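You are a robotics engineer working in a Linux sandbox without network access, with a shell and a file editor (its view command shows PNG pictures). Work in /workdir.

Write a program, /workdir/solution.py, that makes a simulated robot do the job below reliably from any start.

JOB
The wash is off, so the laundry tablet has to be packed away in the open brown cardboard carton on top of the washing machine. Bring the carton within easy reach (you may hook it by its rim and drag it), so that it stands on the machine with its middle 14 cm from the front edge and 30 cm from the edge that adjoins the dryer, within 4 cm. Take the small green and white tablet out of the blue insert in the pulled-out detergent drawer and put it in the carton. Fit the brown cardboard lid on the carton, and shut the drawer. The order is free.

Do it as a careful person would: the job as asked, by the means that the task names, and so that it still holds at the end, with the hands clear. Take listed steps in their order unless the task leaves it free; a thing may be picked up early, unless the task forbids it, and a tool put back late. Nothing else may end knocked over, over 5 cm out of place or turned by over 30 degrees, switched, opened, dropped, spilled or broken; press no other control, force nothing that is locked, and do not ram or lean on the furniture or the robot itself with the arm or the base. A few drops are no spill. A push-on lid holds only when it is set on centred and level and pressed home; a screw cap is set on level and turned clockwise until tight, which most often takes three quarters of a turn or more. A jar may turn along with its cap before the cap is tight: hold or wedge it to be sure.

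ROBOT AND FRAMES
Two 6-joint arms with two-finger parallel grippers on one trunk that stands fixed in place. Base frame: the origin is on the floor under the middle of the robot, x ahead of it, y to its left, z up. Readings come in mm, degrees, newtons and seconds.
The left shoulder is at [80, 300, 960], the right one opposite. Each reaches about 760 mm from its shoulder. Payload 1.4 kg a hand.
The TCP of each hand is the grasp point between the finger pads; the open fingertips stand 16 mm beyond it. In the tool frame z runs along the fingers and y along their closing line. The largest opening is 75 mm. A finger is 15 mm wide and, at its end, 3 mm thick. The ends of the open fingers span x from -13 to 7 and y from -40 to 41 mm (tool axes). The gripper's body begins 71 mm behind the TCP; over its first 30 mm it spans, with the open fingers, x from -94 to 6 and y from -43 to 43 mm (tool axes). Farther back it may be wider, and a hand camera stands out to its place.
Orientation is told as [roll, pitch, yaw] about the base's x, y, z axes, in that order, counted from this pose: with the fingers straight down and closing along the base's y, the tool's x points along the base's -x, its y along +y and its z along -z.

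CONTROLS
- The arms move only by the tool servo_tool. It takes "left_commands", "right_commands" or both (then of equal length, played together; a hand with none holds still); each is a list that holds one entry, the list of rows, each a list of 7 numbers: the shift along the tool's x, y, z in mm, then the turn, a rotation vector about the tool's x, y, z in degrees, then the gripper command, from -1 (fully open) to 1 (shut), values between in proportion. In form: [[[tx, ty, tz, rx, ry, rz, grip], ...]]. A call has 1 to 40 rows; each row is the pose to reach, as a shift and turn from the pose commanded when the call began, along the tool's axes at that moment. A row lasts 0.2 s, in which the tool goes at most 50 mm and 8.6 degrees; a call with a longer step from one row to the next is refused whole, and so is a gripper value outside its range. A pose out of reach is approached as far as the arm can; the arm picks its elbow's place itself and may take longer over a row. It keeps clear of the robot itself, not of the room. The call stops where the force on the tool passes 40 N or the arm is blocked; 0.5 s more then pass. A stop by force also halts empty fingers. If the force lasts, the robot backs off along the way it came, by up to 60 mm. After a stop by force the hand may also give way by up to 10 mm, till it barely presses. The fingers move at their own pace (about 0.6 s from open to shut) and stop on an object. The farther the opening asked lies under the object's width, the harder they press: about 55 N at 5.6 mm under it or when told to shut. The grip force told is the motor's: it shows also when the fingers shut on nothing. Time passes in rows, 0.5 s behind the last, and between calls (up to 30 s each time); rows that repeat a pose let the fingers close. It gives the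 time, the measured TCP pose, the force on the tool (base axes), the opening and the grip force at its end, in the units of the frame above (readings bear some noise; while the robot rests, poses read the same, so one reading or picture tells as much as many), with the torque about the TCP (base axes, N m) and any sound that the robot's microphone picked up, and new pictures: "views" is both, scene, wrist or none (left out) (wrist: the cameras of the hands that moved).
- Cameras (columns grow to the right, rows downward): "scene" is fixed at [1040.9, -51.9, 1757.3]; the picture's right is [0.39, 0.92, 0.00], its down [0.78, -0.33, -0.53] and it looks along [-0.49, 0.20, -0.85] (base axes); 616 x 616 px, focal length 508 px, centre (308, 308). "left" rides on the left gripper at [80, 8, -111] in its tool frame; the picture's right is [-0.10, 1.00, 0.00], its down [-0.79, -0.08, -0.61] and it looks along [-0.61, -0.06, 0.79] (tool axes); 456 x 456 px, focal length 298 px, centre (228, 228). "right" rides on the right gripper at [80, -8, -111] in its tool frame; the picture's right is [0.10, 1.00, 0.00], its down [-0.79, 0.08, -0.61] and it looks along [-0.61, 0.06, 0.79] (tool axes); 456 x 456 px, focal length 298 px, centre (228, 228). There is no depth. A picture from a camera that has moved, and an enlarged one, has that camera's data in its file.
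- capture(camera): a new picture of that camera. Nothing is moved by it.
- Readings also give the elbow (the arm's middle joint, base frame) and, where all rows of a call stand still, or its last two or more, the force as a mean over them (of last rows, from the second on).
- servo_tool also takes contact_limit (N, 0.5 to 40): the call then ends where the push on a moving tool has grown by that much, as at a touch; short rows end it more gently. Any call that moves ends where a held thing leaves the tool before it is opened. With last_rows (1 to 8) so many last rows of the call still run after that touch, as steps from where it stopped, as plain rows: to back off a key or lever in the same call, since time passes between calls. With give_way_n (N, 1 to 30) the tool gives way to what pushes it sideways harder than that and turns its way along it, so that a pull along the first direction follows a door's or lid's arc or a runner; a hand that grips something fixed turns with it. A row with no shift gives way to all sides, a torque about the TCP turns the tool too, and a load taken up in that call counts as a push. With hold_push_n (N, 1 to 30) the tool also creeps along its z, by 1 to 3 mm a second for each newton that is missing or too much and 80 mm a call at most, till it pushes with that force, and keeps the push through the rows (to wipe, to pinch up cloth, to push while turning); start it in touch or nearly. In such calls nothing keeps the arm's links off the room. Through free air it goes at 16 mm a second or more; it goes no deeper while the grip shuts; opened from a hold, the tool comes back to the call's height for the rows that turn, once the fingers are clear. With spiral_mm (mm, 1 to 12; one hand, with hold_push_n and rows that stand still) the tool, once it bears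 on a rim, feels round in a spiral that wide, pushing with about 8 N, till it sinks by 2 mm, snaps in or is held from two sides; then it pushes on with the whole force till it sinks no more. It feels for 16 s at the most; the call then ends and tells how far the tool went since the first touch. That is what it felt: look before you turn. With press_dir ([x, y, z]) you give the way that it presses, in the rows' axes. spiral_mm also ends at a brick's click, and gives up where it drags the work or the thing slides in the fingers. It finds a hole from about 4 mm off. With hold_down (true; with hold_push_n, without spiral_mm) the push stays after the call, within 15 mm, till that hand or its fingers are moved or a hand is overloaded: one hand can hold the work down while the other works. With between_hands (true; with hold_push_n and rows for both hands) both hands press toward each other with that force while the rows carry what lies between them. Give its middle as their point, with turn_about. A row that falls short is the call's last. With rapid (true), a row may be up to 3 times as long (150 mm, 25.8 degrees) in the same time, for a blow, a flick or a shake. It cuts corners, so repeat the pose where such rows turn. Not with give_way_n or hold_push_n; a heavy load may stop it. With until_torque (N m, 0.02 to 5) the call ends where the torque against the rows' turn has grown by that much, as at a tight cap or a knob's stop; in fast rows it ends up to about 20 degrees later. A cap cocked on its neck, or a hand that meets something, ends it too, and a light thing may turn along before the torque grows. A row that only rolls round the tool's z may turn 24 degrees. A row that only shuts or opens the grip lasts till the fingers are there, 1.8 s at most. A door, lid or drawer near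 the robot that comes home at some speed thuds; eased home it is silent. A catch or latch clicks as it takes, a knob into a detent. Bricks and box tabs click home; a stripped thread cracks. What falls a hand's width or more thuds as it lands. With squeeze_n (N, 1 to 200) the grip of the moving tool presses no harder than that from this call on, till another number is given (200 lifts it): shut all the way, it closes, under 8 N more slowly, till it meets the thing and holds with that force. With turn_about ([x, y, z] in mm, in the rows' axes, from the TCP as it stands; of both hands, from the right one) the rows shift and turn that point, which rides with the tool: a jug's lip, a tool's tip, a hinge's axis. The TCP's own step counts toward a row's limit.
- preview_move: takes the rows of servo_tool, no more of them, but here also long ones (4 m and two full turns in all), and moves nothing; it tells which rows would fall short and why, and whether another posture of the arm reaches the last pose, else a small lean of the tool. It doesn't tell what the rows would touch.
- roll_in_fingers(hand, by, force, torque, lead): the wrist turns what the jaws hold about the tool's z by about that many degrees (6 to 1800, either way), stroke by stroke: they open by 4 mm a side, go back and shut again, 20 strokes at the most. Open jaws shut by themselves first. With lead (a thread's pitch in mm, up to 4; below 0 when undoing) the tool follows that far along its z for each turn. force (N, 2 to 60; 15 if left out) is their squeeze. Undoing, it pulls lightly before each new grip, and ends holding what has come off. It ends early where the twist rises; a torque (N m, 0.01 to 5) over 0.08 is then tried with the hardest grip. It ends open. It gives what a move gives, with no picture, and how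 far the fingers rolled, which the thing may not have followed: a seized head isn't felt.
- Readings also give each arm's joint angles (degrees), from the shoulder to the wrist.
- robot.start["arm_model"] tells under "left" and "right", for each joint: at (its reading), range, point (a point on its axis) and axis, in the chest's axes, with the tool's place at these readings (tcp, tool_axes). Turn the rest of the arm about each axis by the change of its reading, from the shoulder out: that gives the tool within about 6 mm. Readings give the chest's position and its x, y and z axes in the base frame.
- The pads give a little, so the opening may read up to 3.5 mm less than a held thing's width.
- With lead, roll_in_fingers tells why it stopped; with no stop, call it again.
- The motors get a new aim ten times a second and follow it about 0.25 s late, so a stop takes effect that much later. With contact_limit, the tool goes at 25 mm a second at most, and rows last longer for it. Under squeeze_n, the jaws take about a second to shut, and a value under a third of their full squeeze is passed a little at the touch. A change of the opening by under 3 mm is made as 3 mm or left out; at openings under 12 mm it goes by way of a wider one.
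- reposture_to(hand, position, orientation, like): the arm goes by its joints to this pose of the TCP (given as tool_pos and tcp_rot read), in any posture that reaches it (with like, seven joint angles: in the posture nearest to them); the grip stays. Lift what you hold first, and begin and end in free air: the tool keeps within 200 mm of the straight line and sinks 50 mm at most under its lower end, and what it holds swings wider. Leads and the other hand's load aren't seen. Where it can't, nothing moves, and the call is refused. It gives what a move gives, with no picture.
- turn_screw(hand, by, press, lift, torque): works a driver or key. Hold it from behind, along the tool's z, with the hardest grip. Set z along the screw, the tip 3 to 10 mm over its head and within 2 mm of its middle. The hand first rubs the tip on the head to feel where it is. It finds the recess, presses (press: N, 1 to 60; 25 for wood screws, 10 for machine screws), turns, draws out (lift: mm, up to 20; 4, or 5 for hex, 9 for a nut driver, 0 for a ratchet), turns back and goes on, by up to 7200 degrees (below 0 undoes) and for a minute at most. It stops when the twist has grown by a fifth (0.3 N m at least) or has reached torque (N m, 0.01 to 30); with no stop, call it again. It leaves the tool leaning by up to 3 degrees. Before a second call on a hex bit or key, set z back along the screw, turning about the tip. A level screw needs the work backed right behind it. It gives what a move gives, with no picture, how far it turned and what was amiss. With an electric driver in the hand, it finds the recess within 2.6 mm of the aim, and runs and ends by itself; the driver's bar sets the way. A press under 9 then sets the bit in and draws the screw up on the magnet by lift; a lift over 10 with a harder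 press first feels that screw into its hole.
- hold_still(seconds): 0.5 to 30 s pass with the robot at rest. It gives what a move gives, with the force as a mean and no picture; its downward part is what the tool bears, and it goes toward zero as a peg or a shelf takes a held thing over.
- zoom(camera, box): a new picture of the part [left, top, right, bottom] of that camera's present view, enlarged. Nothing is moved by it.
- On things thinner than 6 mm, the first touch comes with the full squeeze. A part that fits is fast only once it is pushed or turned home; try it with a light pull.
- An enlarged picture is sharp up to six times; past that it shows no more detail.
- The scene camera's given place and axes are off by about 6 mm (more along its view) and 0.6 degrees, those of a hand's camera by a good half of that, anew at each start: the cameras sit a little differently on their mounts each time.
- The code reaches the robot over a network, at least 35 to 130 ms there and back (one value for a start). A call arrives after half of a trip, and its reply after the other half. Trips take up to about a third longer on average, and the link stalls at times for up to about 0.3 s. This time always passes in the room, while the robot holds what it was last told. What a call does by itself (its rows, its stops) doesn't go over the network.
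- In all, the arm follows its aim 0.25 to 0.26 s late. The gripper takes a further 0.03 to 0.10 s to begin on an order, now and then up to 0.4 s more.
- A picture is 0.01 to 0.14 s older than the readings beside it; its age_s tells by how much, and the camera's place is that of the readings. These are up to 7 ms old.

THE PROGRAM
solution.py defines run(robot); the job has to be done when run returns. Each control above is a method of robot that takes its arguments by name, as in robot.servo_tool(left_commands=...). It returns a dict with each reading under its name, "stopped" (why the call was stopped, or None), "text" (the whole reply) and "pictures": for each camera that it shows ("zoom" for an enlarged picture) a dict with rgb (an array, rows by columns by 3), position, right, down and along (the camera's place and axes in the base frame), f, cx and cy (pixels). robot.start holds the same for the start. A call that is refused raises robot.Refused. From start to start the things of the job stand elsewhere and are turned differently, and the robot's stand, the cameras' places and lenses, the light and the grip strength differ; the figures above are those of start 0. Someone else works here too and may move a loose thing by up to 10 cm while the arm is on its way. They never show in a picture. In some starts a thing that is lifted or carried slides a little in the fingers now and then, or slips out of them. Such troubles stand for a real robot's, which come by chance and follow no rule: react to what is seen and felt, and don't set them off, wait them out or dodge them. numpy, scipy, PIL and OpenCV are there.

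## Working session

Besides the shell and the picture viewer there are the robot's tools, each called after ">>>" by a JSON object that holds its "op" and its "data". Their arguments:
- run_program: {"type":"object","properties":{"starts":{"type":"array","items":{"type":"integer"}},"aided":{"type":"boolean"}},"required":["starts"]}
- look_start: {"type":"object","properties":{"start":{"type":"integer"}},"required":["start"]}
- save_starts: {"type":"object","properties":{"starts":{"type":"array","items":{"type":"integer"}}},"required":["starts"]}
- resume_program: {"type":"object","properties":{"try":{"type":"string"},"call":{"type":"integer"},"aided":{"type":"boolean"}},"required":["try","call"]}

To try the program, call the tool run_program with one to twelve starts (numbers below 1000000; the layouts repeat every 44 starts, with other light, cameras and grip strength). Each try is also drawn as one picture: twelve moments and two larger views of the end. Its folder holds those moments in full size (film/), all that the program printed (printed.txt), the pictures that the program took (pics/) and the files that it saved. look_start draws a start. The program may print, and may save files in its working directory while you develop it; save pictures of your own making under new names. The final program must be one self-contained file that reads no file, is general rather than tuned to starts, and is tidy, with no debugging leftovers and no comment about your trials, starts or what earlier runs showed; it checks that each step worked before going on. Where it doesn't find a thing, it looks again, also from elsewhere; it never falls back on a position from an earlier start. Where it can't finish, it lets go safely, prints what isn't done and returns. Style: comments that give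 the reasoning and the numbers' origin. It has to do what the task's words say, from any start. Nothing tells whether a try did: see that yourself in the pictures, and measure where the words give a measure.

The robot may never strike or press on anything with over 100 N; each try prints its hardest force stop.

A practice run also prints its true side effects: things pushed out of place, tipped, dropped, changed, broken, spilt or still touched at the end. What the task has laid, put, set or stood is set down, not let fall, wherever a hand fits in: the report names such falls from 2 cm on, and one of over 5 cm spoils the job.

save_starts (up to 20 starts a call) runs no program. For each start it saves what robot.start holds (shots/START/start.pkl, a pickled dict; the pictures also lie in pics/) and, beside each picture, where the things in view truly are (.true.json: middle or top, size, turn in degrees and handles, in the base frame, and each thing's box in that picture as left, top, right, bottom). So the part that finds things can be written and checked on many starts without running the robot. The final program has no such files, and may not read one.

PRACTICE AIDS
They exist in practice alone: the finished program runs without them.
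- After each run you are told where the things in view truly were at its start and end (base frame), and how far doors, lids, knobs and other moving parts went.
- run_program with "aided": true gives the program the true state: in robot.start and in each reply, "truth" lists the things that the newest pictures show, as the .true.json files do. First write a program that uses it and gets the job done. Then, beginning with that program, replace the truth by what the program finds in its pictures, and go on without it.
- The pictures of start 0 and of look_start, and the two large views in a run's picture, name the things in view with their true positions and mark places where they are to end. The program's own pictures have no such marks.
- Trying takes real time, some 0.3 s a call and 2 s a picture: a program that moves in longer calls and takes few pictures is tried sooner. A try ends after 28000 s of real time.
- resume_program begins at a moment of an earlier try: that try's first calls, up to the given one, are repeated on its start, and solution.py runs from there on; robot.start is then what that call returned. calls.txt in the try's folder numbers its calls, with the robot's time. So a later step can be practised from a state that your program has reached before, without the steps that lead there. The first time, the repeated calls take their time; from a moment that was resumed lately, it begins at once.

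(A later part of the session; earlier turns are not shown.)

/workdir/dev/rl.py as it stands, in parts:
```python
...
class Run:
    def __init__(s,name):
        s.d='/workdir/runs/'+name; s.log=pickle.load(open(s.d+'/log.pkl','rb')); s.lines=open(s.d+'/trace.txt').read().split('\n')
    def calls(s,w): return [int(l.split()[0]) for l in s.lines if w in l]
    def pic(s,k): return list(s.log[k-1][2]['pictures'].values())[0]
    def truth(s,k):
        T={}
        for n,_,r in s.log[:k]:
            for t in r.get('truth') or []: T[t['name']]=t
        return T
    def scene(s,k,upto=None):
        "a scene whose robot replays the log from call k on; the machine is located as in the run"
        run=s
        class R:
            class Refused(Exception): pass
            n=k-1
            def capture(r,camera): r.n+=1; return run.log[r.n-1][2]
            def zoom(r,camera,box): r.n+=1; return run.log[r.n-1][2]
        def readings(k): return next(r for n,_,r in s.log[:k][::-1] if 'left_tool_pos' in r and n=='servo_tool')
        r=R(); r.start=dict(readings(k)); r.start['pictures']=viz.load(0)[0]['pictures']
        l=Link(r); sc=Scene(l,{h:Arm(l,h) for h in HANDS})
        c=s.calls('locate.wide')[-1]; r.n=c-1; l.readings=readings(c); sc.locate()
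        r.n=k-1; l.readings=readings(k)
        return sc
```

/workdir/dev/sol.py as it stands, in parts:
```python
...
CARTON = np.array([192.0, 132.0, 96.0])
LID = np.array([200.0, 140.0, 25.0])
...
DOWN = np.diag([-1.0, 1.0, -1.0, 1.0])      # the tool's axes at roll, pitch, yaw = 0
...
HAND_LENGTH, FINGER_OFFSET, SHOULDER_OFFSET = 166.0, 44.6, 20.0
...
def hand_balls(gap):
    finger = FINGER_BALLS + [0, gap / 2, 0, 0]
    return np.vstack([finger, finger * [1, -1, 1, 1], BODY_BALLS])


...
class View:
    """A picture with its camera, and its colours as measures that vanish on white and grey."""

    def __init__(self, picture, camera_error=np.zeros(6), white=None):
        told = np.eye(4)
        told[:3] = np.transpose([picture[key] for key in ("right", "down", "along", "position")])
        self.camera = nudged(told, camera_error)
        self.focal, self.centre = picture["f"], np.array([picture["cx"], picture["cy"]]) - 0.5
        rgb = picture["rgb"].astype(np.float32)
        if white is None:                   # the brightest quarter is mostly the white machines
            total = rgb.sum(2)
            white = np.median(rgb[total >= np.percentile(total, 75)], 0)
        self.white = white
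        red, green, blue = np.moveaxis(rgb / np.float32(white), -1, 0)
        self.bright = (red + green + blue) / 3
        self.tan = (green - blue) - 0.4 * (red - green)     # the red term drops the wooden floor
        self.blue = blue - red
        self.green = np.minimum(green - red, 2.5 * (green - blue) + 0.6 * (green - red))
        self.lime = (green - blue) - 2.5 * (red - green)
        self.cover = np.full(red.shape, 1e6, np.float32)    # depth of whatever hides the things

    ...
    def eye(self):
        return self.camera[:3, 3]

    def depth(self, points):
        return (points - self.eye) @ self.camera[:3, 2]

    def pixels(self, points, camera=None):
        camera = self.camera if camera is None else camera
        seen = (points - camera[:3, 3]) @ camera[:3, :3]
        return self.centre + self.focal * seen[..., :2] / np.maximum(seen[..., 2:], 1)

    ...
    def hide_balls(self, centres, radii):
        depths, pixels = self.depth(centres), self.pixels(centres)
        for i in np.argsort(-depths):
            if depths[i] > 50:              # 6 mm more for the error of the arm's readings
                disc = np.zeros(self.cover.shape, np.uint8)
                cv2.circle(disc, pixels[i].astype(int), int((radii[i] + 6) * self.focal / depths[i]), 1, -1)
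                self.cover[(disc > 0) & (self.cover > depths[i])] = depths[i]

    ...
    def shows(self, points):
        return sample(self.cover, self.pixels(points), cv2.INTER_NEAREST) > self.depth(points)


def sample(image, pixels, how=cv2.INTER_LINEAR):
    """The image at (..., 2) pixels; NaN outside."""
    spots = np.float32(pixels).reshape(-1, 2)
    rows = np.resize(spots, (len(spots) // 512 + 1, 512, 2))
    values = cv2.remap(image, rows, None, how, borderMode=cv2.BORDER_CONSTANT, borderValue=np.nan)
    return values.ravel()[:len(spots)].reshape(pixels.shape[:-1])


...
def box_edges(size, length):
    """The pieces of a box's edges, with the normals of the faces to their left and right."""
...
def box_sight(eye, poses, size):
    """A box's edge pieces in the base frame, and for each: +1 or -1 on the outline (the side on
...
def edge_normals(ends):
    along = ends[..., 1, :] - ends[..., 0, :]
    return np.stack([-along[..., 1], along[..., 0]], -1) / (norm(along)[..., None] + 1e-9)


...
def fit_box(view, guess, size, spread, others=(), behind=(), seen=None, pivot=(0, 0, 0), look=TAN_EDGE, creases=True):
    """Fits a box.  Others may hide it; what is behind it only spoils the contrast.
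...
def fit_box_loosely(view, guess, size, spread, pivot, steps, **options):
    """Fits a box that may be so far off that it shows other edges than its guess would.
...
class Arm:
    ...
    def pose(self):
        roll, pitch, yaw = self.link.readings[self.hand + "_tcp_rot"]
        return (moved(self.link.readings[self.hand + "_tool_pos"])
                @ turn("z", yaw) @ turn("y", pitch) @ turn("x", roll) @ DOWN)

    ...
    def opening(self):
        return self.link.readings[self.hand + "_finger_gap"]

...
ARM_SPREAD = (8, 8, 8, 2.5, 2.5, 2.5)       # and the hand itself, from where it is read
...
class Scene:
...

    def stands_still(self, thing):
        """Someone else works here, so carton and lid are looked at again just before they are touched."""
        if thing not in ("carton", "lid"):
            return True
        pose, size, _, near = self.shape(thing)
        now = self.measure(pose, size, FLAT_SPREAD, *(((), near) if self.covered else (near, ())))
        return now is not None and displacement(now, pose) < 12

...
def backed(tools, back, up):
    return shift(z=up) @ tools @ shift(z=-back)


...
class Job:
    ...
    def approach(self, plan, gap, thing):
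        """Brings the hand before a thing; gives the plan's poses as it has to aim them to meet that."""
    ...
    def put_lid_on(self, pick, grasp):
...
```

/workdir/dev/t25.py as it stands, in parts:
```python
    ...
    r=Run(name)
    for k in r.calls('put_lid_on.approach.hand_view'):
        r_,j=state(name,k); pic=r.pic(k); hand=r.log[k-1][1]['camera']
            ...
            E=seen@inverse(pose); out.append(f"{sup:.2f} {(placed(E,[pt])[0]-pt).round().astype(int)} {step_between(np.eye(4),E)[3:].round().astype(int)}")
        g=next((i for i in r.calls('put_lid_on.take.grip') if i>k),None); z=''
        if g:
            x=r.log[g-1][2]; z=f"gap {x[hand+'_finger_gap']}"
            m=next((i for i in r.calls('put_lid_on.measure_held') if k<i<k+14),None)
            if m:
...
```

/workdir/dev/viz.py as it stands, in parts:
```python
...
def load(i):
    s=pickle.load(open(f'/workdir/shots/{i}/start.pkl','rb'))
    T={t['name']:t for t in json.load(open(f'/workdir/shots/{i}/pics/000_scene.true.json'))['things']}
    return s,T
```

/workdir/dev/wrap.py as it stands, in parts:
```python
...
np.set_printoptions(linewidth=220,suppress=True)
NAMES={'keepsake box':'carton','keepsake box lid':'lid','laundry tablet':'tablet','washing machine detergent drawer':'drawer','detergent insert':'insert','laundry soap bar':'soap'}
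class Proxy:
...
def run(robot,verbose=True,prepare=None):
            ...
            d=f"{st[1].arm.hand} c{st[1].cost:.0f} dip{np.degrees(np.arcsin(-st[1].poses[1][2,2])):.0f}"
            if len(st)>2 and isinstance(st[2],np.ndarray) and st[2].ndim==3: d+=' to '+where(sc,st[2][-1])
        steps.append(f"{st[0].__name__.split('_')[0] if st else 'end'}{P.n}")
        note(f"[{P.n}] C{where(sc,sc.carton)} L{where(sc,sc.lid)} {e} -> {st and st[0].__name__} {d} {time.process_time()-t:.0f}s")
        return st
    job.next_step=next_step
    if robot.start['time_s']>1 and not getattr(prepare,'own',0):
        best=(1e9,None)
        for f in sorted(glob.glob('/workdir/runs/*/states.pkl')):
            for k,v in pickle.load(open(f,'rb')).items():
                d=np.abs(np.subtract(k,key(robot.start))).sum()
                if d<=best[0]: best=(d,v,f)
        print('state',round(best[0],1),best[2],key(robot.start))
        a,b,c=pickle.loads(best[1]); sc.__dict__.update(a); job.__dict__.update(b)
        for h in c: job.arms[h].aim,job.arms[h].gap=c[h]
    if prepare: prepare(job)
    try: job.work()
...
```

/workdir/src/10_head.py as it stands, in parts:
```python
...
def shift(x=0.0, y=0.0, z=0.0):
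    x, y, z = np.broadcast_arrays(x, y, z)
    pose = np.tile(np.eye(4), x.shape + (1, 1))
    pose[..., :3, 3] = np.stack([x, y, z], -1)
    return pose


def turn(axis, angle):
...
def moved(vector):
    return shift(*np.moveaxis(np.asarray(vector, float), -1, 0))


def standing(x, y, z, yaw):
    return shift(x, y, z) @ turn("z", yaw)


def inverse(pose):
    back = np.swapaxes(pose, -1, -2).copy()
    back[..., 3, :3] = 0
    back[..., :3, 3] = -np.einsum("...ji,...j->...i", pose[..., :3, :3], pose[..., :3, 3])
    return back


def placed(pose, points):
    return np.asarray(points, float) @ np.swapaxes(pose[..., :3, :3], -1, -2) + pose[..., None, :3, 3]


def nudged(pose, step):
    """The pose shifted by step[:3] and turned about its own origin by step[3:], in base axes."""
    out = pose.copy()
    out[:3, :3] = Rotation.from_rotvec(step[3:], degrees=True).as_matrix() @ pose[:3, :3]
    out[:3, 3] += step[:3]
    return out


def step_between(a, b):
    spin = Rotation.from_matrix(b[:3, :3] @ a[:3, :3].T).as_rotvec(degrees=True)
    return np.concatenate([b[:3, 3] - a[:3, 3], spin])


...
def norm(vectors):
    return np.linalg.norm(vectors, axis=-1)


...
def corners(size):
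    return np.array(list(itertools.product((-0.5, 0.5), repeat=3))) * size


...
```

```bash
cd /workdir/dev; cat toy.py; cat toy4.py
```

```text
"my own toy model of lid, carton and a soft two-finger hand, to compare ways of seating the lid"
import mujoco,sys
from sol import *
np.set_printoptions(linewidth=200,suppress=True,precision=1)
def tray(size,t,sign,mass,mu):
    x,y,z=size/2000; t=t/1000; g=[((0,0,sign*(z-t/2)),(x,y,t/2))]
    for s in(-1,1): g+=[((s*(x-t/2),0,-sign*t/2),(t/2,y,z-t/2)),((0,s*(y-t/2),-sign*t/2),(x-t,t/2,z-t/2))]
    V=sum(np.prod(s) for _,s in g)
    return ''.join(f'<geom type="box" pos="{p[0]} {p[1]} {p[2]}" size="{s[0]} {s[1]} {s[2]}" mass="{mass*np.prod(s)/V}" friction="{mu} .005 .0001"/>' for p,s in g)
class Toy:
    def __init__(s,rng,t=None):
        s.rng=rng; t=3.0; s.t=t; mu=s.mu=rng.uniform(.4,.9); ml=rng.uniform(.025,.06); mp=rng.uniform(1,1.5)
        fing=''.join(f'''<body><joint name="f{k}" type="slide" axis="0 {k} 0" damping="60" armature=".2"/>
          <geom type="box" pos="0 {k*.0015} -.014" size=".0075 .0015 .03" mass=".03" friction="{mp} .02 .001" condim="4" contype="2" conaffinity="1"/></body>''' for k in(1,-1))
        s.m=mujoco.MjModel.from_xml_string(f'''<mujoco><option timestep=".001" cone="elliptic" impratio="10" integrator="implicitfast"/>
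        <default><geom solref=".005 1" solimp=".95 .99 .001"/></default><worldbody>
        <geom type="plane" size="1 1 1" pos="0 0 -.048" friction="{mu*rng.uniform(.5,1.2)} .005 .0001"/>
        <body><freejoint/>{tray(CARTON,t,-1,ml*rng.uniform(1.6,2.6)+.02,mu)}</body>
        <body pos="0 0 .3"><freejoint/>{tray(LID,t,1,ml,mu)}</body>
        <body name="h" pos="0 0 .5" gravcomp="1"><freejoint/><inertial pos="0 0 0" mass="1" diaginertia=".01 .01 .01"/>{fing}</body></worldbody>
        <equality><joint joint1="f1" joint2="f-1" solref=".003 1"/></equality>
        <actuator><position joint="f1" kp="10000" forcerange="-44 44"/></actuator></mujoco>''')
        s.d=mujoco.MjData(s.m); s.aim=shift(z=500); s.k=rng.uniform(400,800); s.gap=25
    def get(s,i):
        q=s.d.qpos[7*i:7*i+7]; p=moved(q[:3]*1000); p[:3,:3]=Rotation.from_quat(q[[4,5,6,3]]).as_matrix(); return p
    def set(s,i,p):
        s.d.qpos[7*i:7*i+7]=np.append(p[:3,3]/1000,Rotation.from_matrix(p[:3,:3]).as_quat()[[3,0,1,2]]); s.d.qvel[6*i:6*i+6]=0
    def hand(s,p,gap): s.set(2,p); s.aim=p; s.d.qpos[21:23]=gap/2000; s.d.ctrl[0]=gap/2000
    def grip(s,gap,T=.4): s.d.ctrl[0]=gap/2000; s.go(s.aim,T)
    def go(s,goal,T=None):
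        st=step_between(s.aim,goal); T=T or max(norm(st[:3])/50,norm(st[3:])/15,.1); n=int(T/.005); a=s.aim; d=s.d
        q0=np.zeros(4); mujoco.mju_mat2Quat(q0,a[:3,:3].flatten()); e=np.zeros(3); q=np.zeros(4); w=a[:3,:3].T@np.radians(st[3:])
        for i in range(n+30):
            f=min((i+1)/n,1); q[:]=q0; mujoco.mju_quatIntegrate(q,w,f); mujoco.mju_subQuat(e,q,d.qpos[17:21])
            d.qfrc_applied[12:15]=s.k*((a[:3,3]+f*st[:3])/1000-d.qpos[14:17])-45*d.qvel[12:15]+[0,0,.59]
            d.qfrc_applied[15:18]=12*e-.6*d.qvel[15:18]
            mujoco.mj_step(s.m,d,5)
        s.aim=goal
    def away(s): s.hand(shift(z=500),30); s.go(s.aim,.25)
    def rel(s): return inverse(s.get(0))@s.get(1)
    def seated(s): r=s.rel(); return r[2,3]<SEAT[2,3]+3 and tilt_of(r)<1.5
    def state(s):
        r=s.rel(); c=s.get(0); return f"xy{r[:2,3]} z{r[2,3]-SEAT[2,3]:.0f} n{np.degrees(r[:2,2])} yaw{yaw_of(r):.1f} C{c[:2,3]} {yaw_of(c):.0f} t{tilt_of(c):.0f}"
    def noise(s,p,xyz,ang): return nudged(p,s.rng.normal(size=6)*[*np.broadcast_to(xyz,3),*np.broadcast_to(ang,3)])
    def push(s,spot,inward,length,rise=0,aside=0,dip=10):
        h=np.degrees(np.arctan2(inward[1],inward[0]))+aside
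        on=s.noise(tip_at(spot,pointing(h,dip,90)),4,2); s.hand(moved(-18*inward)@on,NUDGE_GAP)
        s.go(on); s.go(moved(length*(inward+[0,0,rise]))@on); s.go(moved(-25*inward)@s.aim,.3); s.away()
def leaning(out,side,rise,lean,lift,over,beyond):
    corner=(out+side)*CARTON/2+[0,0,LID[2]/2-CARD]
    sl=np.degrees(np.arctan(out*rise/(CARTON-over)+side*lean/CARTON))
    return SEAT@moved(corner+[0,0,lift])@turn('y',sl[0])@turn('x',-sl[1])@moved(over*out+beyond*side-corner)
def held_method(seed,long_edge,rise=18,lift=3,draw=8,more=6,over=28,beyond=12,lean=24,err=1,last=-2,verbose=False):
    rng=np.random.default_rng(seed); T=Toy(rng)
    out,side=(np.eye(3)[1],np.eye(3)[0]) if long_edge else (np.eye(3)[0],np.eye(3)[1])
    along=rng.uniform(-.7,.7)*(LID@side/2-14)
    g=moved(out*LID/2+side*along)@pointing(np.degrees(np.arctan2(-out[1],-out[0])),0,90)@shift(z=LID_BITE-TIP)
    E=T.noise(np.eye(4),err*np.array([2.5,2.5,3]),err*np.array([1.3,1.3,1.2]))
    def tool(l): return T.noise(l@E@g,err*1.2,err*.4)
    p=tool(leaning(out,side,rise,lean,30,over,beyond)); T.set(1,p@inverse(g)); T.hand(p,25); T.grip(0,.1)
    for a in ((rise,lean,lift,over,beyond),(rise,lean,lift,over,-draw),(rise,0,last,over,-draw-more)):
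        T.go(tool(leaning(out,side,*a)))
        if verbose: print('  ',T.state())
    T.grip(75); T.go(shift(z=-5)@T.aim); T.go(moved(40*out)@T.aim); T.away()
    return T,out,side
def nudge(T,out,along=0,extra=10,rise=.2,aside=0):
    c,l=T.get(0),T.get(1); inward=-c[:3,:3]@out; across=np.cross([0,0,1],out)
    spot=placed(l,[(out+along*across)*LID/2])[0]
    T.push(spot,inward,max((c[:3,3]-l[:3,3])@inward,0)+extra,rise,aside)
if __name__=='__main__':
    import time; t0=time.time()
    for le in (1,0):
        for seed in range(10):
            T,out,side=held_method(seed,le); a=T.state(); nudge(T,out)
            print(le,f"t{T.t} mu{T.mu:.1f}",a,'->',T.seated() or T.state())
    print(time.time()-t0)
from toy import *
from multiprocessing import Pool
KW=dict(err=2,rise=10,lift=7,lean=25,draw=8,more=14,last=1,beyond=14,over=30)
def start(seed,kind):
    if kind==0: return held_method(seed,seed%2,**KW)[0]
    rng=np.random.default_rng(seed); T=Toy(rng); s=rng.choice([-1,1],2)
    T.set(1,SEAT@standing(*(s*rng.uniform(0,30,2)),24,rng.normal()*4)); T.away(); T.away(); return T
def one(a):
    seed,kind,order,k,extra,rise,aside=a
    T=start(seed,kind); last=None
    if T.rel()[2,3]<SEAT[2,3]-5 or tilt_of(T.get(0))>5: return 20,0
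    for n in range(7):
        if T.seated(): return n,norm(T.get(0)[:2,3])
        r=T.noise(T.rel(),2,.7); lows=[np.sign(r[i,2])*np.eye(3)[i] for i in(0,1) if abs(r[i,2])>.05]
        if not lows: lows=[np.sign(r[i,3])*np.eye(3)[i] for i in(0,1)]
        lows.sort(key=lambda w:order*(w@r[:3,3]))
        out=lows[0] if last is None or len(lows)<2 or lows[0]@last<.5 else lows[1]; last=out
        nudge(T,out,np.clip(-k*yaw_of(r),-.7,.7),extra,rise,T.rng.uniform(-aside,aside))
    return 9,0
if __name__=='__main__':
  with Pool(2) as p:
    for a in eval(sys.argv[1]):
        s=''
        for kind in (0,1):
            R=np.array(p.map(one,[(i,kind,*a) for i in range(80)]))
            s+=f" | {np.bincount(R[:,0].astype(int),minlength=21)[[0,1,2,3,4,5,6,9,20]]} move {R[R[:,0]<9,1].mean():.0f}"
        print(a,s,flush=True)
```

```bash
cd /workdir/dev; cat > t32.py <<'EOF'
"lid against carton after levelling and after letting go, and the nudges that followed"
import glob,re,sys,numpy as np,ast
for d in sorted(glob.glob('/workdir/runs/'+sys.argv[1])):
    try: L=open(d+'/trace.txt').read().split('\n')
    except: continue
    T={}; out=[]; prev=''
    def rel():
        (c,cy,ct),(l,ly,lt)=T['carton'],T['lid']; a=np.radians(cy); o=np.subtract(l,c)
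        return f"({o[0]*np.cos(a)+o[1]*np.sin(a):4.0f},{-o[0]*np.sin(a)+o[1]*np.cos(a):4.0f}) z{l[2]:.0f} y{(ly-cy+90)%180-90:+.0f} t{lt:2}"
    for l in L:
        for k,v in re.findall(r'(carton|lid) (\(\[[^)]*\))',l): T[k]=ast.literal_eval(v)
        if ' put_lid_on.lower' in l: low=rel()
        if re.search(r'^\d+ put_lid_on.glide',l): out.append((low+' > ' if 'lower' in prev else '')+rel())
        if l and l[0]!='#': prev=l
    n=sum('-> nudge_lid' in l for l in L)
    if out: print(d.split('/')[-1][1:].replace('_start',':'),' > '.join(out[-2:]),'n',n)
EOF
python3 t32.py '03[0-8]*'
```

```text
32:77 ( -20,  -1) z953 y+0 t 4 > ( -22,  -1) z946 y+0 t 7 n 1Traceback (most recent call last):
  File "/workdir/dev/t32.py", line 13, in <module>
    if re.search(r'^\d+ put_lid_on.glide',l): out.append((low+' > ' if 'lower' in prev else '')+rel())
                                                                                                ~~~^^
  File "/workdir/dev/t32.py", line 8, in rel
    (c,cy,ct),(l,ly,lt)=T['carton'],T['lid']; a=np.radians(cy); o=np.subtract(l,c)
                        ~^^^^^^^^^^
KeyError: 'carton'
```

```bash
cd /workdir/dev; python3 - <<'EOF'
s=open('t32.py').read()
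s=s.replace("    def rel():\n","    def rel():\n        if 'carton' not in T or 'lid' not in T: return '?'\n")
s=s.replace("if ' put_lid_on.lower' in l","if 'put_lid_on.lower' in l").replace("r'^\\d+ put_lid_on.glide'","r'put_lid_on.glide'")
open('t32.py','w').write(s)
EOF
python3 t32.py '0[23]*'
```

```text
22:13 ( -30,   1) z965 y+1 t 6 > ( -42,  -0) z944 y+1 t 8 n 0
22:18 ( -26,  -2) z953 y+0 t 4 > ( -27,  -2) z946 y+0 t 8 n 0
22:21 (  -1,  30) z951 y+0 t 6 > (  -1,  31) z944 y+0 t12 n 0
22:38 ( -34,  -1) z950 y+0 t 6 > ( -34,  -1) z945 y+0 t 8 n 0
22:5 (  28,   1) z952 y+0 t 4 > (  28,   1) z946 y+0 t 8 n 0
22:9 (  -1, -30) z952 y+0 t 6 > (  -1, -30) z944 y+1 t12 n 0
23:38 ( -32,  -2) z950 y+0 t 6 > ( -32,  -2) z945 y+0 t 8 n 0
23:6 (   1, -28) z951 y+0 t 7 > (   1, -28) z944 y+0 t12 n 0
23:7 ( -31,  -1) z951 y+0 t 5 > ( -31,  -1) z945 y+0 t 8 n 0
25:13 ( -30,  -1) z951 y+0 t 5 > ( -30,  -1) z945 y+0 t 8 n 0
25:14 (  26,   2) z952 y+0 t 4 > (  25,   1) z946 y+0 t 8 n 0
26:21 (  -1,  32) z952 y+0 t 6 > (  -1,  32) z944 y-1 t12 n 0
26:3 ( -30,   1) z951 y+0 t 5 > ( -30,   1) z945 y+0 t 8 n 0
26:38 (   1,  29) z950 y+0 t 7 > (   1,  30) z944 y-1 t12 n 0
26:5 (  31,   1) z952 y+0 t 4 > (  31,   1) z945 y+0 t 8 n 0
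27:46 (  -1,  34) z949 y-1 t 8 > (  -2,  34) z943 y+0 t13 n 1
27:59 (  31,  -4) z960 y+5 t 5 > (  32,  -4) z959 y+4 t 5 n 2
27:60 (  32,  -1) z950 y+0 t 5 > (  32,  -1) z945 y+0 t 8 n 1
27:62 ( -30,  -1) z953 y+0 t 5 > ( -30,  -1) z945 y+0 t 8 n 1
27:68 ( -28,  -1) z953 y+0 t 5 > ( -29,  -2) z945 y+0 t 8 n 1
27:73 (  11, -35) z966 y+4 t 6 > (  11, -38) z953 y+4 t14 n 4
27:77 ( -25,  -1) z965 y+0 t 7 > ( -59,   4) z980 y+1 t28 n 3
27:85 (  27,   1) z950 y+0 t 5 > (  28,   1) z945 y+0 t 8 n 1
28:103 (  30,  -2) z948 y+0 t 6 > (  30,  -2) z945 y+0 t 8 n 1
28:50 ( -16, -26) z956 y+0 t 8 > ( -18, -29) z954 y-1 t14 n 2
28:53 (   4, -32) z965 y-2 t 5 > (   8, -43) z953 y+1 t15 n 1
28:71 (   1,  24) z958 y+0 t 9 > (  -0,  28) z944 y+0 t12 n 1
28:74 (  -1,  30) z950 y+0 t 8 > (  -2,  29) z944 y+0 t12 n 1
32:77 ( -20,  -1) z953 y+0 t 4 > ( -22,  -1) z946 y+0 t 7 n 1
33:77 ? > ? n 4
35:111 (  29, -14) z963 y+0 t14 > (  31,   1) z951 y+0 t 5 > (  31,   1) z945 y+0 t 8 n 1
35:115 (  17,  28) z963 y+0 t10 > (  -2,  31) z951 y+0 t 6 > (  -2,  32) z944 y+0 t12 n 1
35:121 ( -34,  15) z961 y-1 t13 > ( -32,  -2) z950 y+0 t 5 > ( -32,  -2) z945 y+0 t 8 n 1
35:91 ( -32,  15) z964 y+0 t15 > ( -29,  -0) z953 y+2 t 4 > ( -29,  -0) z946 y+1 t 8 n 1
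36:134 (  16,  30) z963 y+0 t10 > (  -2,  32) z951 y+0 t 7 > (  -2,  32) z944 y+0 t12 n 1
36:137 (  32, -13) z963 y+1 t11 > (  25,   2) z952 y+0 t 4 > (  25,   2) z946 y+0 t 7 n 1
36:138 ( -13, -28) z965 y+0 t11 > (   1, -26) z949 y+0 t 8 > (   1, -26) z945 y+0 t12 n 1
36:153 (  16,  31) z961 y+0 t 9 > (  -2,  35) z951 y+0 t 6 > (  -2,  36) z943 y-1 t13 n 1
36:154 ( -15,  29) z961 y+1 t10 > (   1,  31) z950 y+0 t 7 > (   1,  31) z944 y+0 t12 n 1
36:155 (  35,  17) z960 y-1 t13 > (  32,  -1) z949 y+0 t 6 > (  33,  -2) z945 y+0 t 8 n 1
36:161 (  12, -34) z961 y+0 t11 > (  -0, -31) z944 y-2 t13 > (  -1, -31) z944 y-1 t13 n 1
36:165 ( -30,  20) z962 y+0 t14 > ( -30,  -1) z952 y+0 t 5 > ( -30,  -1) z945 y+0 t 8 n 1
36:168 (  29, -14) z963 y+0 t13 > (  28,   1) z950 y+0 t 6 > (  29,   2) z945 y+0 t 8 n 1
38:200 (  30,  16) z962 y-1 t13 > (  33,  -1) z950 y+0 t 5 > (  33,  -1) z945 y+0 t 8 n 2
38:203 (  21,  29) z962 y+0 t 9 > (  -1,  30) z950 y+0 t 7 > (  -2,  31) z944 y+0 t12 n 1
38:205 (  14, -36) z962 y+1 t12 > (   3, -29) z952 y-5 t11 > (   3, -29) z952 y-4 t11 n 7
38:206 (  16,  33) z962 y-1 t12 > (  -1,  31) z960 y+0 t 9 > (   9,  79) z959 y-7 t51 n 0
38:207 ( -17, -32) z971 y+0 t13 > (  -2, -25) z955 y+4 t 6 > (  -1, -25) z955 y+4 t 7 n 16
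38:208 ( -30,  16) z962 y+0 t13 > ( -30,  -2) z950 y+0 t 5 > ( -30,  -2) z945 y+0 t 8 n 1
38:209 ( -31,  18) z964 y+1 t14 > ( -28,  -1) z953 y+0 t 4 > ( -29,  -2) z945 y+0 t 8 n 1
38:210 (  15,  35) z960 y-1 t11 > (  -2,  36) z950 y+0 t 7 > (  -2,  36) z943 y+0 t13 n 1
38:211 (  12,  27) z964 y+0 t10 > (  -1,  27) z951 y+0 t 7 > (  -1,  28) z944 y+0 t12 n 1
38:212 (  23,  -8) z965 y-2 t13 > (  23,   2) z950 y+0 t 5 > (  23,   2) z946 y+0 t 7 n 1
38:213 ( -14,  30) z961 y+0 t 9 > (   1,  27) z954 y+0 t 7 > (   2,  26) z945 y+0 t12 n 2
38:214 (  14, -30) z962 y+0 t10 > (   1, -29) z961 y-1 t 7 > (  -1, -28) z948 y-1 t 9 n 3
```

```bash
cd /workdir/dev; ls ../runs/*/log.pkl | sed 's/..\/runs\///; s/\/log.pkl//' | tr '\n' ' '; cat > t33.py <<'EOF'
"true bite on the lid from the scene zoom; saves cases for tests of the hand fit"
from rl import *
import os
def tool(r,h):
    a,b,c=r[h+'_tcp_rot']; return moved(r[h+'_tool_pos'])@turn('z',c)@turn('y',b)@turn('x',a)@DOWN
cases=[]; ims=[]
for f in sorted(glob.glob('/workdir/runs/03[5-9]*/log.pkl')+glob.glob('/workdir/runs/04*/log.pkl')):
    name=f.split('/')[-2]; R=Run(name)
    if not R.calls('locate.wide'): continue
    looks=[k for k in R.calls('put_lid_on.approach.hand_view')]; helds=R.calls('put_lid_on.measure_held')
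    st=[pickle.loads(v)[0] for v in pickle.load(open(R.d+'/states.pkl','rb')).values()][0]
    for n,k in enumerate(looks[:2]):
        m=[x for x in helds if k<x<k+16]
        if not m: continue
        m=m[0]; line=[l for l in R.lines if l.startswith(f'{m-1} ')][0]; h='left' if ' l x' in line else 'right'
        sc=R.scene(m); sc.camera_error=st['camera_error']; T=R.truth(m); t=T['keepsake box lid']; t0=R.truth(k)
        view=sc.view(R.pic(m)); tl=tool(R.log[m-2][2],h)
        g=[x for x in R.calls('take.grip') if k<x<m][0]; on=tool(R.log[g-2][2],h)
        l0=standing(*t0['keepsake box lid']['centre'],t0['keepsake box lid']['yaw'])
        best=None
        for dip in (0,6,12,18):
            z=tl[:3,2]; ax=np.cross([0,0,1],z); ax/=norm(ax)
            guess=nudged(standing(*t['centre'],t['yaw']),np.append([0,0,0],dip*ax))
            p,s,_=fit_box(view,guess,LID,(3,3,3,3,3,2),[(standing(*T['keepsake box']['centre'],T['keepsake box']['yaw']),CARTON)])
            if best is None or s>best[1]: best=p,s
        lid=best[0]
        x,y=np.meshgrid(np.arange(-96,97.),np.arange(-66,67.)); P=np.stack([x,y,0*x+LID[2]/2+1.5],-1)
        b=sample(view.bright,view.pixels(placed(lid,P.reshape(-1,3)))).reshape(x.shape); dark=b<0.5*np.nanmedian(b)
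        loc=inverse(lid)@tl; d=loc[:3,2]; tip=loc[:3,3]+16*d
        dark&=norm(P-tip)<60
        i=np.argmax(np.abs(d[:2])+0.01*(np.abs(tip[:2])-LID[:2]/2)); out=-np.sign(d[i])*np.eye(3)[i]
        bite=(LID/2@np.abs(out)-P[dark]@out).max() if dark.any() else np.nan
        fw=P[dark]@d; true_tip=P[dark][fw>fw.max()-4].mean(0)+2*d if dark.any() else tip*np.nan
        # where the readings had the tip on the lid before the grip, against where it truly is
        lid0=l0@turn('z',180*(l0[:3,0]@lid[:3,0]<0)); read_tip=(inverse(lid0)@on@shift(z=16))[:3,3]
        ideal=lid0[:3,:3]@((read_tip-true_tip)*[1,1,0])
        fix=[l for l in R.lines[[j for j,l in enumerate(R.lines) if l.startswith(f'{k} ')][0]:] if l.startswith('# fix')][0]
        fx=np.array(re.findall(r'-?\d+\.',fix.split('[')[1]),float); fwd=on[:3,2]*[1,1,0]; fwd/=norm(fwd); lat=np.cross([0,0,1],fwd)
        print(name[1:].replace('_start',':'),k,f"s{best[1]:.2f} bite {bite:.0f} ideal {ideal[:2].round()} fix {fx} err fwd {(fx-ideal)@fwd:.0f} lat {(fx-ideal)@lat:.0f}")
        r=R.log[k-2][2] if R.log[k-2][0]=='servo_tool' else R.log[k-3][2]
        cases.append(dict(name=name,k=k,hand=h,pic=R.pic(k),tool=tool(r,h),gap=r[h+'_finger_gap'],mount=st.get('mounts',{}).get(h),lid=l0@shift(z=.5),carton=standing(*t0['keepsake box']['centre'],t0['keepsake box']['yaw']),on=on,ideal=ideal,machine=st['machine']))
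pickle.dump(cases,open('bites.pkl','wb'))
EOF
OMP_NUM_THREADS=1 python3 t33.py
```

```text
005_start0 006_start1 007_start1 008_start0 010_start0 012_start3 016_start1 017_start1 019_start9 020_start9 021_start9 032_start77 034_start109 034_start88 034_start91 034_start93 035_start111 035_start115 035_start117 035_start121 035_start124 035_start91 036_start134 036_start137 036_start138 036_start146 036_start153 036_start154 036_start155 036_start161 036_start165 036_start168 038_start200 038_start203 038_start205 038_start206 038_start207 038_start208 038_start209 038_start210 038_start211 038_start212 038_start213 038_start214 35:115 138 s0.97 bite 16 ideal [4. 4.] fix [ 1.  4. -3.] err fwd -3 lat 2
35:121 161 s0.96 bite 22 ideal [-3.  4.] fix [-5.  5. 11.] err fwd 2 lat 1
35:91 143 s0.99 bite 20 ideal [-10.   3.] fix [-2.  2.  7.] err fwd 2 lat -8
36:134 137 s0.97 bite 19 ideal [11.  1.] fix [ 7.  1. -2.] err fwd -3 lat 2
36:137 171 s0.92 bite 26 ideal [-5. -6.] fix [ 3. -6. 10.] err fwd 6 lat 5
36:138 135 s1.00 bite 26 ideal [8. 1.] fix [ 4.  5. -1.] err fwd 4 lat 4Traceback (most recent call last):
  File "/workdir/dev/t33.py", line 11, in <module>
    st=[pickle.loads(v)[0] for v in pickle.load(open(R.d+'/states.pkl','rb')).values()][0]
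                                                ~~~~^^^^^^^^^^^^^^^^^^^^^^^^
FileNotFoundError: [Errno 2] No such file or directory: '/workdir/runs/036_start146/states.pkl'
```

```bash
cd /workdir/dev; sed -i "s/if not R.calls('locate.wide'): continue/if not R.calls('locate.wide') or not R.calls('put_lid_on'): continue/" t33.py; OMP_NUM_THREADS=1 python3 t33.py | tail -n +7
```

```text
Traceback (most recent call last):
  File "/workdir/dev/t33.py", line 9, in <module>
    if not R.calls('locate.wide') or not R.calls('put_lid_on'): continue
                                         ~~~~~~~^^^^^^^^^^^^^^
  File "/workdir/dev/rl.py", line 10, in calls
    def calls(s,w): return [int(l.split()[0]) for l in s.lines if w in l]
                            ~~~^^^^^^^^^^^^^^
ValueError: invalid literal for int() with base 10: '#'
```

```bash
cd /workdir/dev; sed -i "s/for l in s.lines if w in l\]/for l in s.lines if w in l and l[0]!='#']/" rl.py; OMP_NUM_THREADS=1 python3 t33.py | tail -n +7
```

```text
36:153 183 s0.97 bite 18 ideal [-2. -2.] fix [-1. -1.  1.] err fwd 1 lat -0
36:154 103 s0.98 bite 18 ideal [-13.   7.] fix [-10.   7.  10.] err fwd 3 lat -1
36:155 123 s0.98 bite 20 ideal [-7.  2.] fix [-4.  4. 20.] err fwd 2 lat -3
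36:161 136 s0.95 bite nan ideal [nan nan] fix [ 3. -8. -1.] err fwd nan lat nan
36:165 135 s0.99 bite 19 ideal [-4.  1.] fix [-6.  1.  6.] err fwd -0 lat 2
36:168 136 s0.97 bite 129 ideal [-3.  1.] fix [-2.  4.  5.] err fwd 2 lat -1
38:200 129 s1.00 bite 17 ideal [-14.   9.] fix [-14.   7.  23.] err fwd -2 lat -0
38:200 187 s0.99 bite 21 ideal [-14.   9.] fix [-18.  11.  22.] err fwd 1 lat 5
38:203 115 s1.00 bite 15 ideal [5. 5.] fix [ 3.  2. -5.] err fwd -3 lat -2
38:205 134 s0.97 bite 7 ideal [3. 4.] fix [-1. -7.  2.] err fwd -9 lat -8
38:206 153 s0.93 bite 36 ideal [-15.   1.] fix [ 1. 11.  5.] err fwd 16 lat -11
38:207 114 s0.99 bite 18 ideal [-3.  5.] fix [-3.  6.  8.] err fwd 1 lat -0
38:208 139 s0.99 bite 22 ideal [-4. -1.] fix [-4.  4.  5.] err fwd 5 lat 0
38:209 119 s1.00 bite 18 ideal [-6.  3.] fix [-7.  0.  6.] err fwd -3 lat 1
38:210 137 s0.98 bite 21 ideal [-12.   4.] fix [-7.  4. 18.] err fwd -2 lat -5
38:211 102 s0.98 bite 62 ideal [  4. -51.] fix [-4. -2.  6.] err fwd 49 lat 2
38:212 121 s0.99 bite 21 ideal [-1.  1.] fix [-4.  4.  5.] err fwd 3 lat 3
38:213 109 s0.98 bite 18 ideal [3. 8.] fix [5. 5. 5.] err fwd -3 lat -2
38:213 145 s0.99 bite 19 ideal [4. 9.] fix [6. 6. 5.] err fwd -3 lat -2
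38:214 151 s0.99 bite 16 ideal [13. -0.] fix [  8.  -3. -16.] err fwd -3 lat 5
38:214 190 s0.99 bite 15 ideal [14. -0.] fix [  9.  -3. -15.] err fwd -3 lat 5
```

```bash
cd /workdir/dev; cat > t34.py <<'EOF'
from rl import *
import sol
C=[c for c in pickle.load(open('bites.pkl','rb')) if np.isfinite(c['ideal']).all() and norm(c['ideal'])<30 and c['mount'] is not None]
def view_of(c):
    view=View(c['pic']); view.camera=c['tool']@c['mount']; b=hand_balls(c['gap']); view.hide_balls(placed(c['tool'],b[:,:3]),b[:,3]-3); return view
def fit(c,**o):
    view=view_of(c); pose=c['lid']; pivot=placed(inverse(pose)@c['tool'],[[0,0,-HAND_LENGTH/2]])[0]
    steps=11*np.array([(0,0),(1,0),(-1,0),(0,1),(0,-1)])@view.camera[:3,:2].T
    return fit_box_loosely(view,pose,LID,ARM_SPREAD,pivot,steps,behind=[(c['carton'],CARTON)],**o)
def err(c,seen):
    p=c['on'][:3,3]; fx=placed(seen@inverse(c['lid']),[p])[0]-p; fwd=c['on'][:3,2]*[1,1,0]; fwd/=norm(fwd)
    return np.array([(fx-c['ideal'])@fwd,(fx-c['ideal'])@np.cross([0,0,1],fwd),fx[2]])
def draw(c,poses):
    im=np.ascontiguousarray(c['pic']['rgb'][...,::-1]); v=view_of(c)
    for p,col in zip(poses,((0,0,255),(255,0,0))):
        e,s,cr=box_sight(v.eye,p,LID)
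        for q in v.pixels(e[(s!=0)|cr].mean(1)): cv2.circle(im,tuple(np.int32(q.round())),1,col,-1)
    cv2.putText(im,c['name'][9:],(4,16),0,.55,(0,255,255),2); return im
if __name__=='__main__':
    E=[];ims=[]
    for c in C:
        a,b=fit(c,creases=False),fit(c,creases=True); E.append([*err(c,a[0]),*err(c,b[0])])
        print(c['name'][9:],err(c,a[0]).round(),round(a[1],2),err(c,b[0]).round(),round(b[1],2))
        if c['name'][9:] in('205','206','137','208','138','209'): ims.append(draw(c,(a[0],b[0])))
    print(np.sqrt((np.array(E)**2).mean(0)),np.mean(E,0)); cv2.imwrite('m.png',np.vstack([np.hstack(ims[:3]),np.hstack(ims[3:6])]))
EOF
OMP_NUM_THREADS=1 python3 t34.py
```

```text
134 [-3.  3. -4.] 1.0 [-1.  4. -4.] 1.0
137 [ 6.  5. 12.] 1.0 [10.  9. 10.] 0.96
138 [1. 2. 3.] 0.95 [13. 13. -6.] 0.94
153 [2. 1. 2.] 0.94 [ 4. -0.  0.] 0.93
154 [ 3. -1. 11.] 1.0 [ 6.  2. 10.] 1.0
155 [ 2.  2. 23.] 0.89 [ 6.  4. 22.] 0.87
165 [0. 3. 8.] 1.0 [14. 15.  1.] 0.97
168 [3. 1. 6.] 1.0 [7. 4. 4.] 1.0
200 [-3. -0. 26.] 1.0 [11. 10. 20.] 1.0
200 [ 2.  3. 26.] 1.0 [-3.  0. 26.] 0.89
203 [-4.  2. -5.] 0.85 [ 0. -0. -7.] 0.86
205 [-8. -6.  2.] 0.95 [-4. -9. -0.] 0.96
206 [ 16. -10.   9.] 1.0 [10. -5. 12.] 1.0
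207 [-1.  3. 10.] 1.0 [10. 11.  2.] 1.0
208 [5. 1. 6.] 0.99 [9. 2. 3.] 0.99
209 [-2.  1.  9.] 1.0 [17. 18. -1.] 1.0
210 [-2. -3. 19.] 1.0 [12.  5. 14.] 0.92
212 [3. 2. 6.] 0.99 [4. 2. 5.] 0.97
213 [-2. -4.  5.] 1.0 [10.  2. -3.] 0.95
213 [-3. -4.  5.] 1.0 [11.  6. -3.] 0.96
214 [ -3.   6. -20.] 1.0 [ -2.   8. -21.] 1.0
214 [ -5.   6. -18.] 1.0 [ -2.   8. -21.] 1.0
[ 4.73  3.89 13.18  9.    7.89 11.95] [0.38 0.52 6.55 6.65 4.94 2.89]
```

View /workdir/dev/m.png

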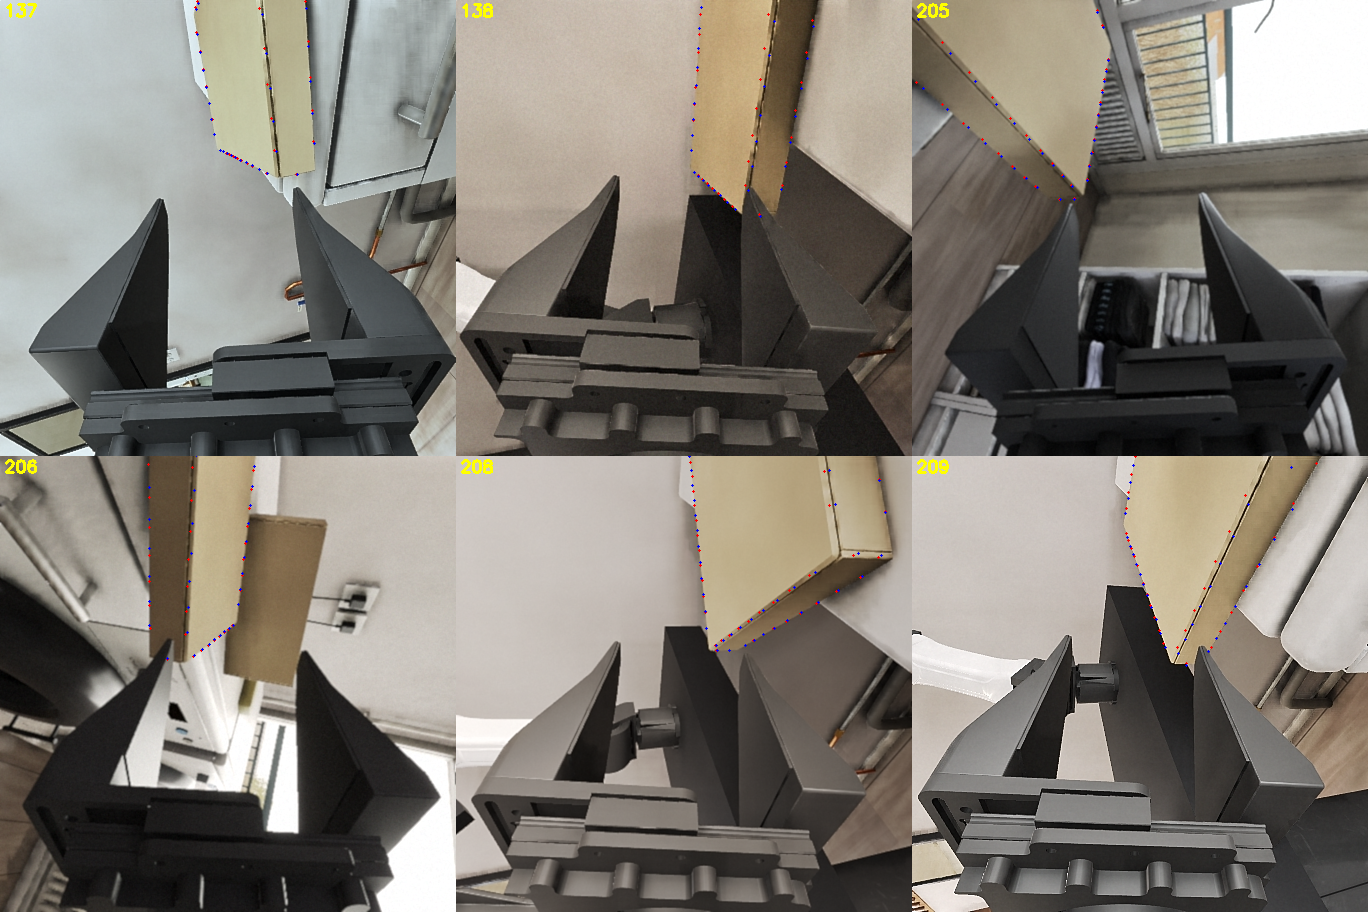

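```bash
cd /workdir/dev; cat > t35.py <<'EOF'
from t34 import *
def sd(c,back,up,side=0,creases=False,dip=0):
    p=c['on'][:3,3]; on=moved(-c['ideal'])@c['on']; on[2,3]=866
    s=np.sign(on[2,1]); tool=backed(on@shift(x=side),back,up)@turn('x',s*dip)
    cc=dict(c,tool=tool); v=view_of(cc); pose=c['lid']
    ends,sd_,cr=box_sight(v.eye,pose,LID); _,faces=box_edges(LID,np.clip(norm(pose[:3,3]-v.eye)/15,12,30))
    used=((sd_!=0)|(cr&creases))&v.shows(ends).all(1); e=ends[used]; ids=[tuple(f.ravel()) for f in faces[used]]
    if used.sum()<6: return np.array([9,9,9.])
    fr=moved(placed(tool,[[0,0,-83]])[0]); px=v.pixels(e); n=edge_normals(px); S=np.array(ARM_SPREAD,float)
    J=[];G=[]
    for u in np.eye(6):
        E=nudged(fr,u*S*.01)@inverse(fr); J.append(((v.pixels(placed(E,e))-px).mean(1)*n).sum(1)*100); G.append((placed(E,[on[:3,3]])[0]-on[:3,3])*100)
    J=np.array(J).T;G=np.array(G).T; K=np.linalg.solve(J.T@J/.54**2*.75+np.eye(6),J.T/.54**2*.75)
    sc=v.focal/v.depth(e.mean(1)); N=np.eye(len(e))*.25**2+np.array([[a==b for a in ids] for b in ids])*(np.outer(sc,sc)*.45**2+.3**2)
    A=np.eye(6)-K@J; Cov=G@(A@A.T+K@N@K.T)@G.T
    fwd=on[:3,2]*[1,1,0]; fwd/=norm(fwd); B=np.array([fwd,np.cross([0,0,1],fwd),[0,0,1]])
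    return np.sqrt(np.diag(B@Cov@B.T))
for a in ((50,50),(50,80),(50,110),(50,140),(25,110),(80,110),(110,130),(0,100),(50,110,40),(50,110,0,False,12),(50,150,0,False,20),(45,0),(45,0,0,True)):
    R=np.array([sd(c,*a) for c in C]); print(a,R.mean(0).round(1),R.max(0).round(1),R[[11,12],0].round(1))
EOF
OMP_NUM_THREADS=1 python3 t35.py
```

```text
(50, 50) [3.8 2.8 2.2] [6.7 4.2 3.4] [3.5 3.3]
(50, 80) [3.9 2.7 2.9] [6.2 4.2 4.3] [2.8 3.6]
(50, 110) [3.6 2.5 3.3] [5.8 3.7 4.9] [2.9 3.1]
(50, 140) [3.6 2.4 3.7] [6.8 3.6 5.4] [3.2 6.3]
(25, 110) [3.6 2.8 3.5] [6.9 4.1 5.2] [2.8 3.7]
(80, 110) [4.  2.3 3.2] [5.9 3.4 4.5] [3.1 3.7]
(110, 130) [4.  2.1 3.3] [6.  3.1 4.6] [3.3 4. ]
(0, 100) [3.  3.  3.4] [5.3 4.5 5.3] [2.4 3. ]
(50, 110, 40) [2.6 2.2 2.4] [5.6 7.9 4.5] [2.3 2.3]
(50, 110, 0, False, 12) [3.2 2.3 3.5] [5.4 3.7 5.4] [2.2 2.7]
(50, 150, 0, False, 20) [2.6 2.  3.9] [4.7 3.4 6.3] [4.2 2.1]
(45, 0) [4.1 3.1 1.1] [6.  4.6 2.2] [4.7 3.2]
(45, 0, 0, True) [3.6 2.7 0.9] [4.7 4.6 1.2] [4.2 3.2]
```

```bash
cd /workdir/dev; cat > t36.py <<'EOF'
from t34 import *
def tool(r,h):
    a,b,c=r[h+'_tcp_rot']; return moved(r[h+'_tool_pos'])@turn('z',c)@turn('y',b)@turn('x',a)@DOWN
ims=[]
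for c in C:
    if c['name'][9:] not in sys.argv[1:]: continue
    R=Run(c['name']); k=max(x for x in R.calls('stands_still') if x<c['k'])
    st=[pickle.loads(v)[0] for v in pickle.load(open(R.d+'/states.pkl','rb')).values()][0]
    v=View(R.pic(k),st['camera_error']); t=tool(R.log[k-2][2],c['hand']); E=fit(c,creases=False)[0]@inverse(c['lid'])
    im=np.ascontiguousarray(R.pic(k)['rgb'][...,::-1]); tips=[[0,s*(c['gap']/2+1.5),15] for s in(1,-1)]
    for T,col in((t,(0,0,255)),(inverse(E)@t,(0,255,0))):
        for q in v.pixels(placed(T,tips)): cv2.circle(im,tuple(np.int32(q.round())),3,col,-1)
    for q in v.pixels(placed(c['lid'],corners(LID))): cv2.circle(im,tuple(np.int32(q.round())),2,(255,0,0),-1)
    cv2.putText(im,c['name'][9:],(4,16),0,.55,(0,255,255),2); ims.append(cv2.resize(im,(460,460),interpolation=cv2.INTER_AREA))
    print(c['name'],step_between(inverse(E)@t,t).round(1))
cv2.imwrite('m.png',np.vstack([np.hstack(ims[:3]),np.hstack(ims[3:6])]))
EOF
OMP_NUM_THREADS=1 python3 t36.py 137 138 205 206 208 209
```

```text
036_start137 [ 0.8 -5.4  9.2 -2.2 -2.1  1.2]
036_start138 [ 6.6  2.3  3.9 -0.5  0.4  0.3]
038_start205 [-1.5 -1.8  1.5 -3.7 -1.7  0.6]
038_start206 [-2.2  8.9  4.7  2.2 -4.9  1.7]
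038_start208 [-2.8  3.1  4.6  1.6  0.9  0.8]
038_start209 [-4.2 -1.1  6.6  1.5  3.7 -0.7]
```

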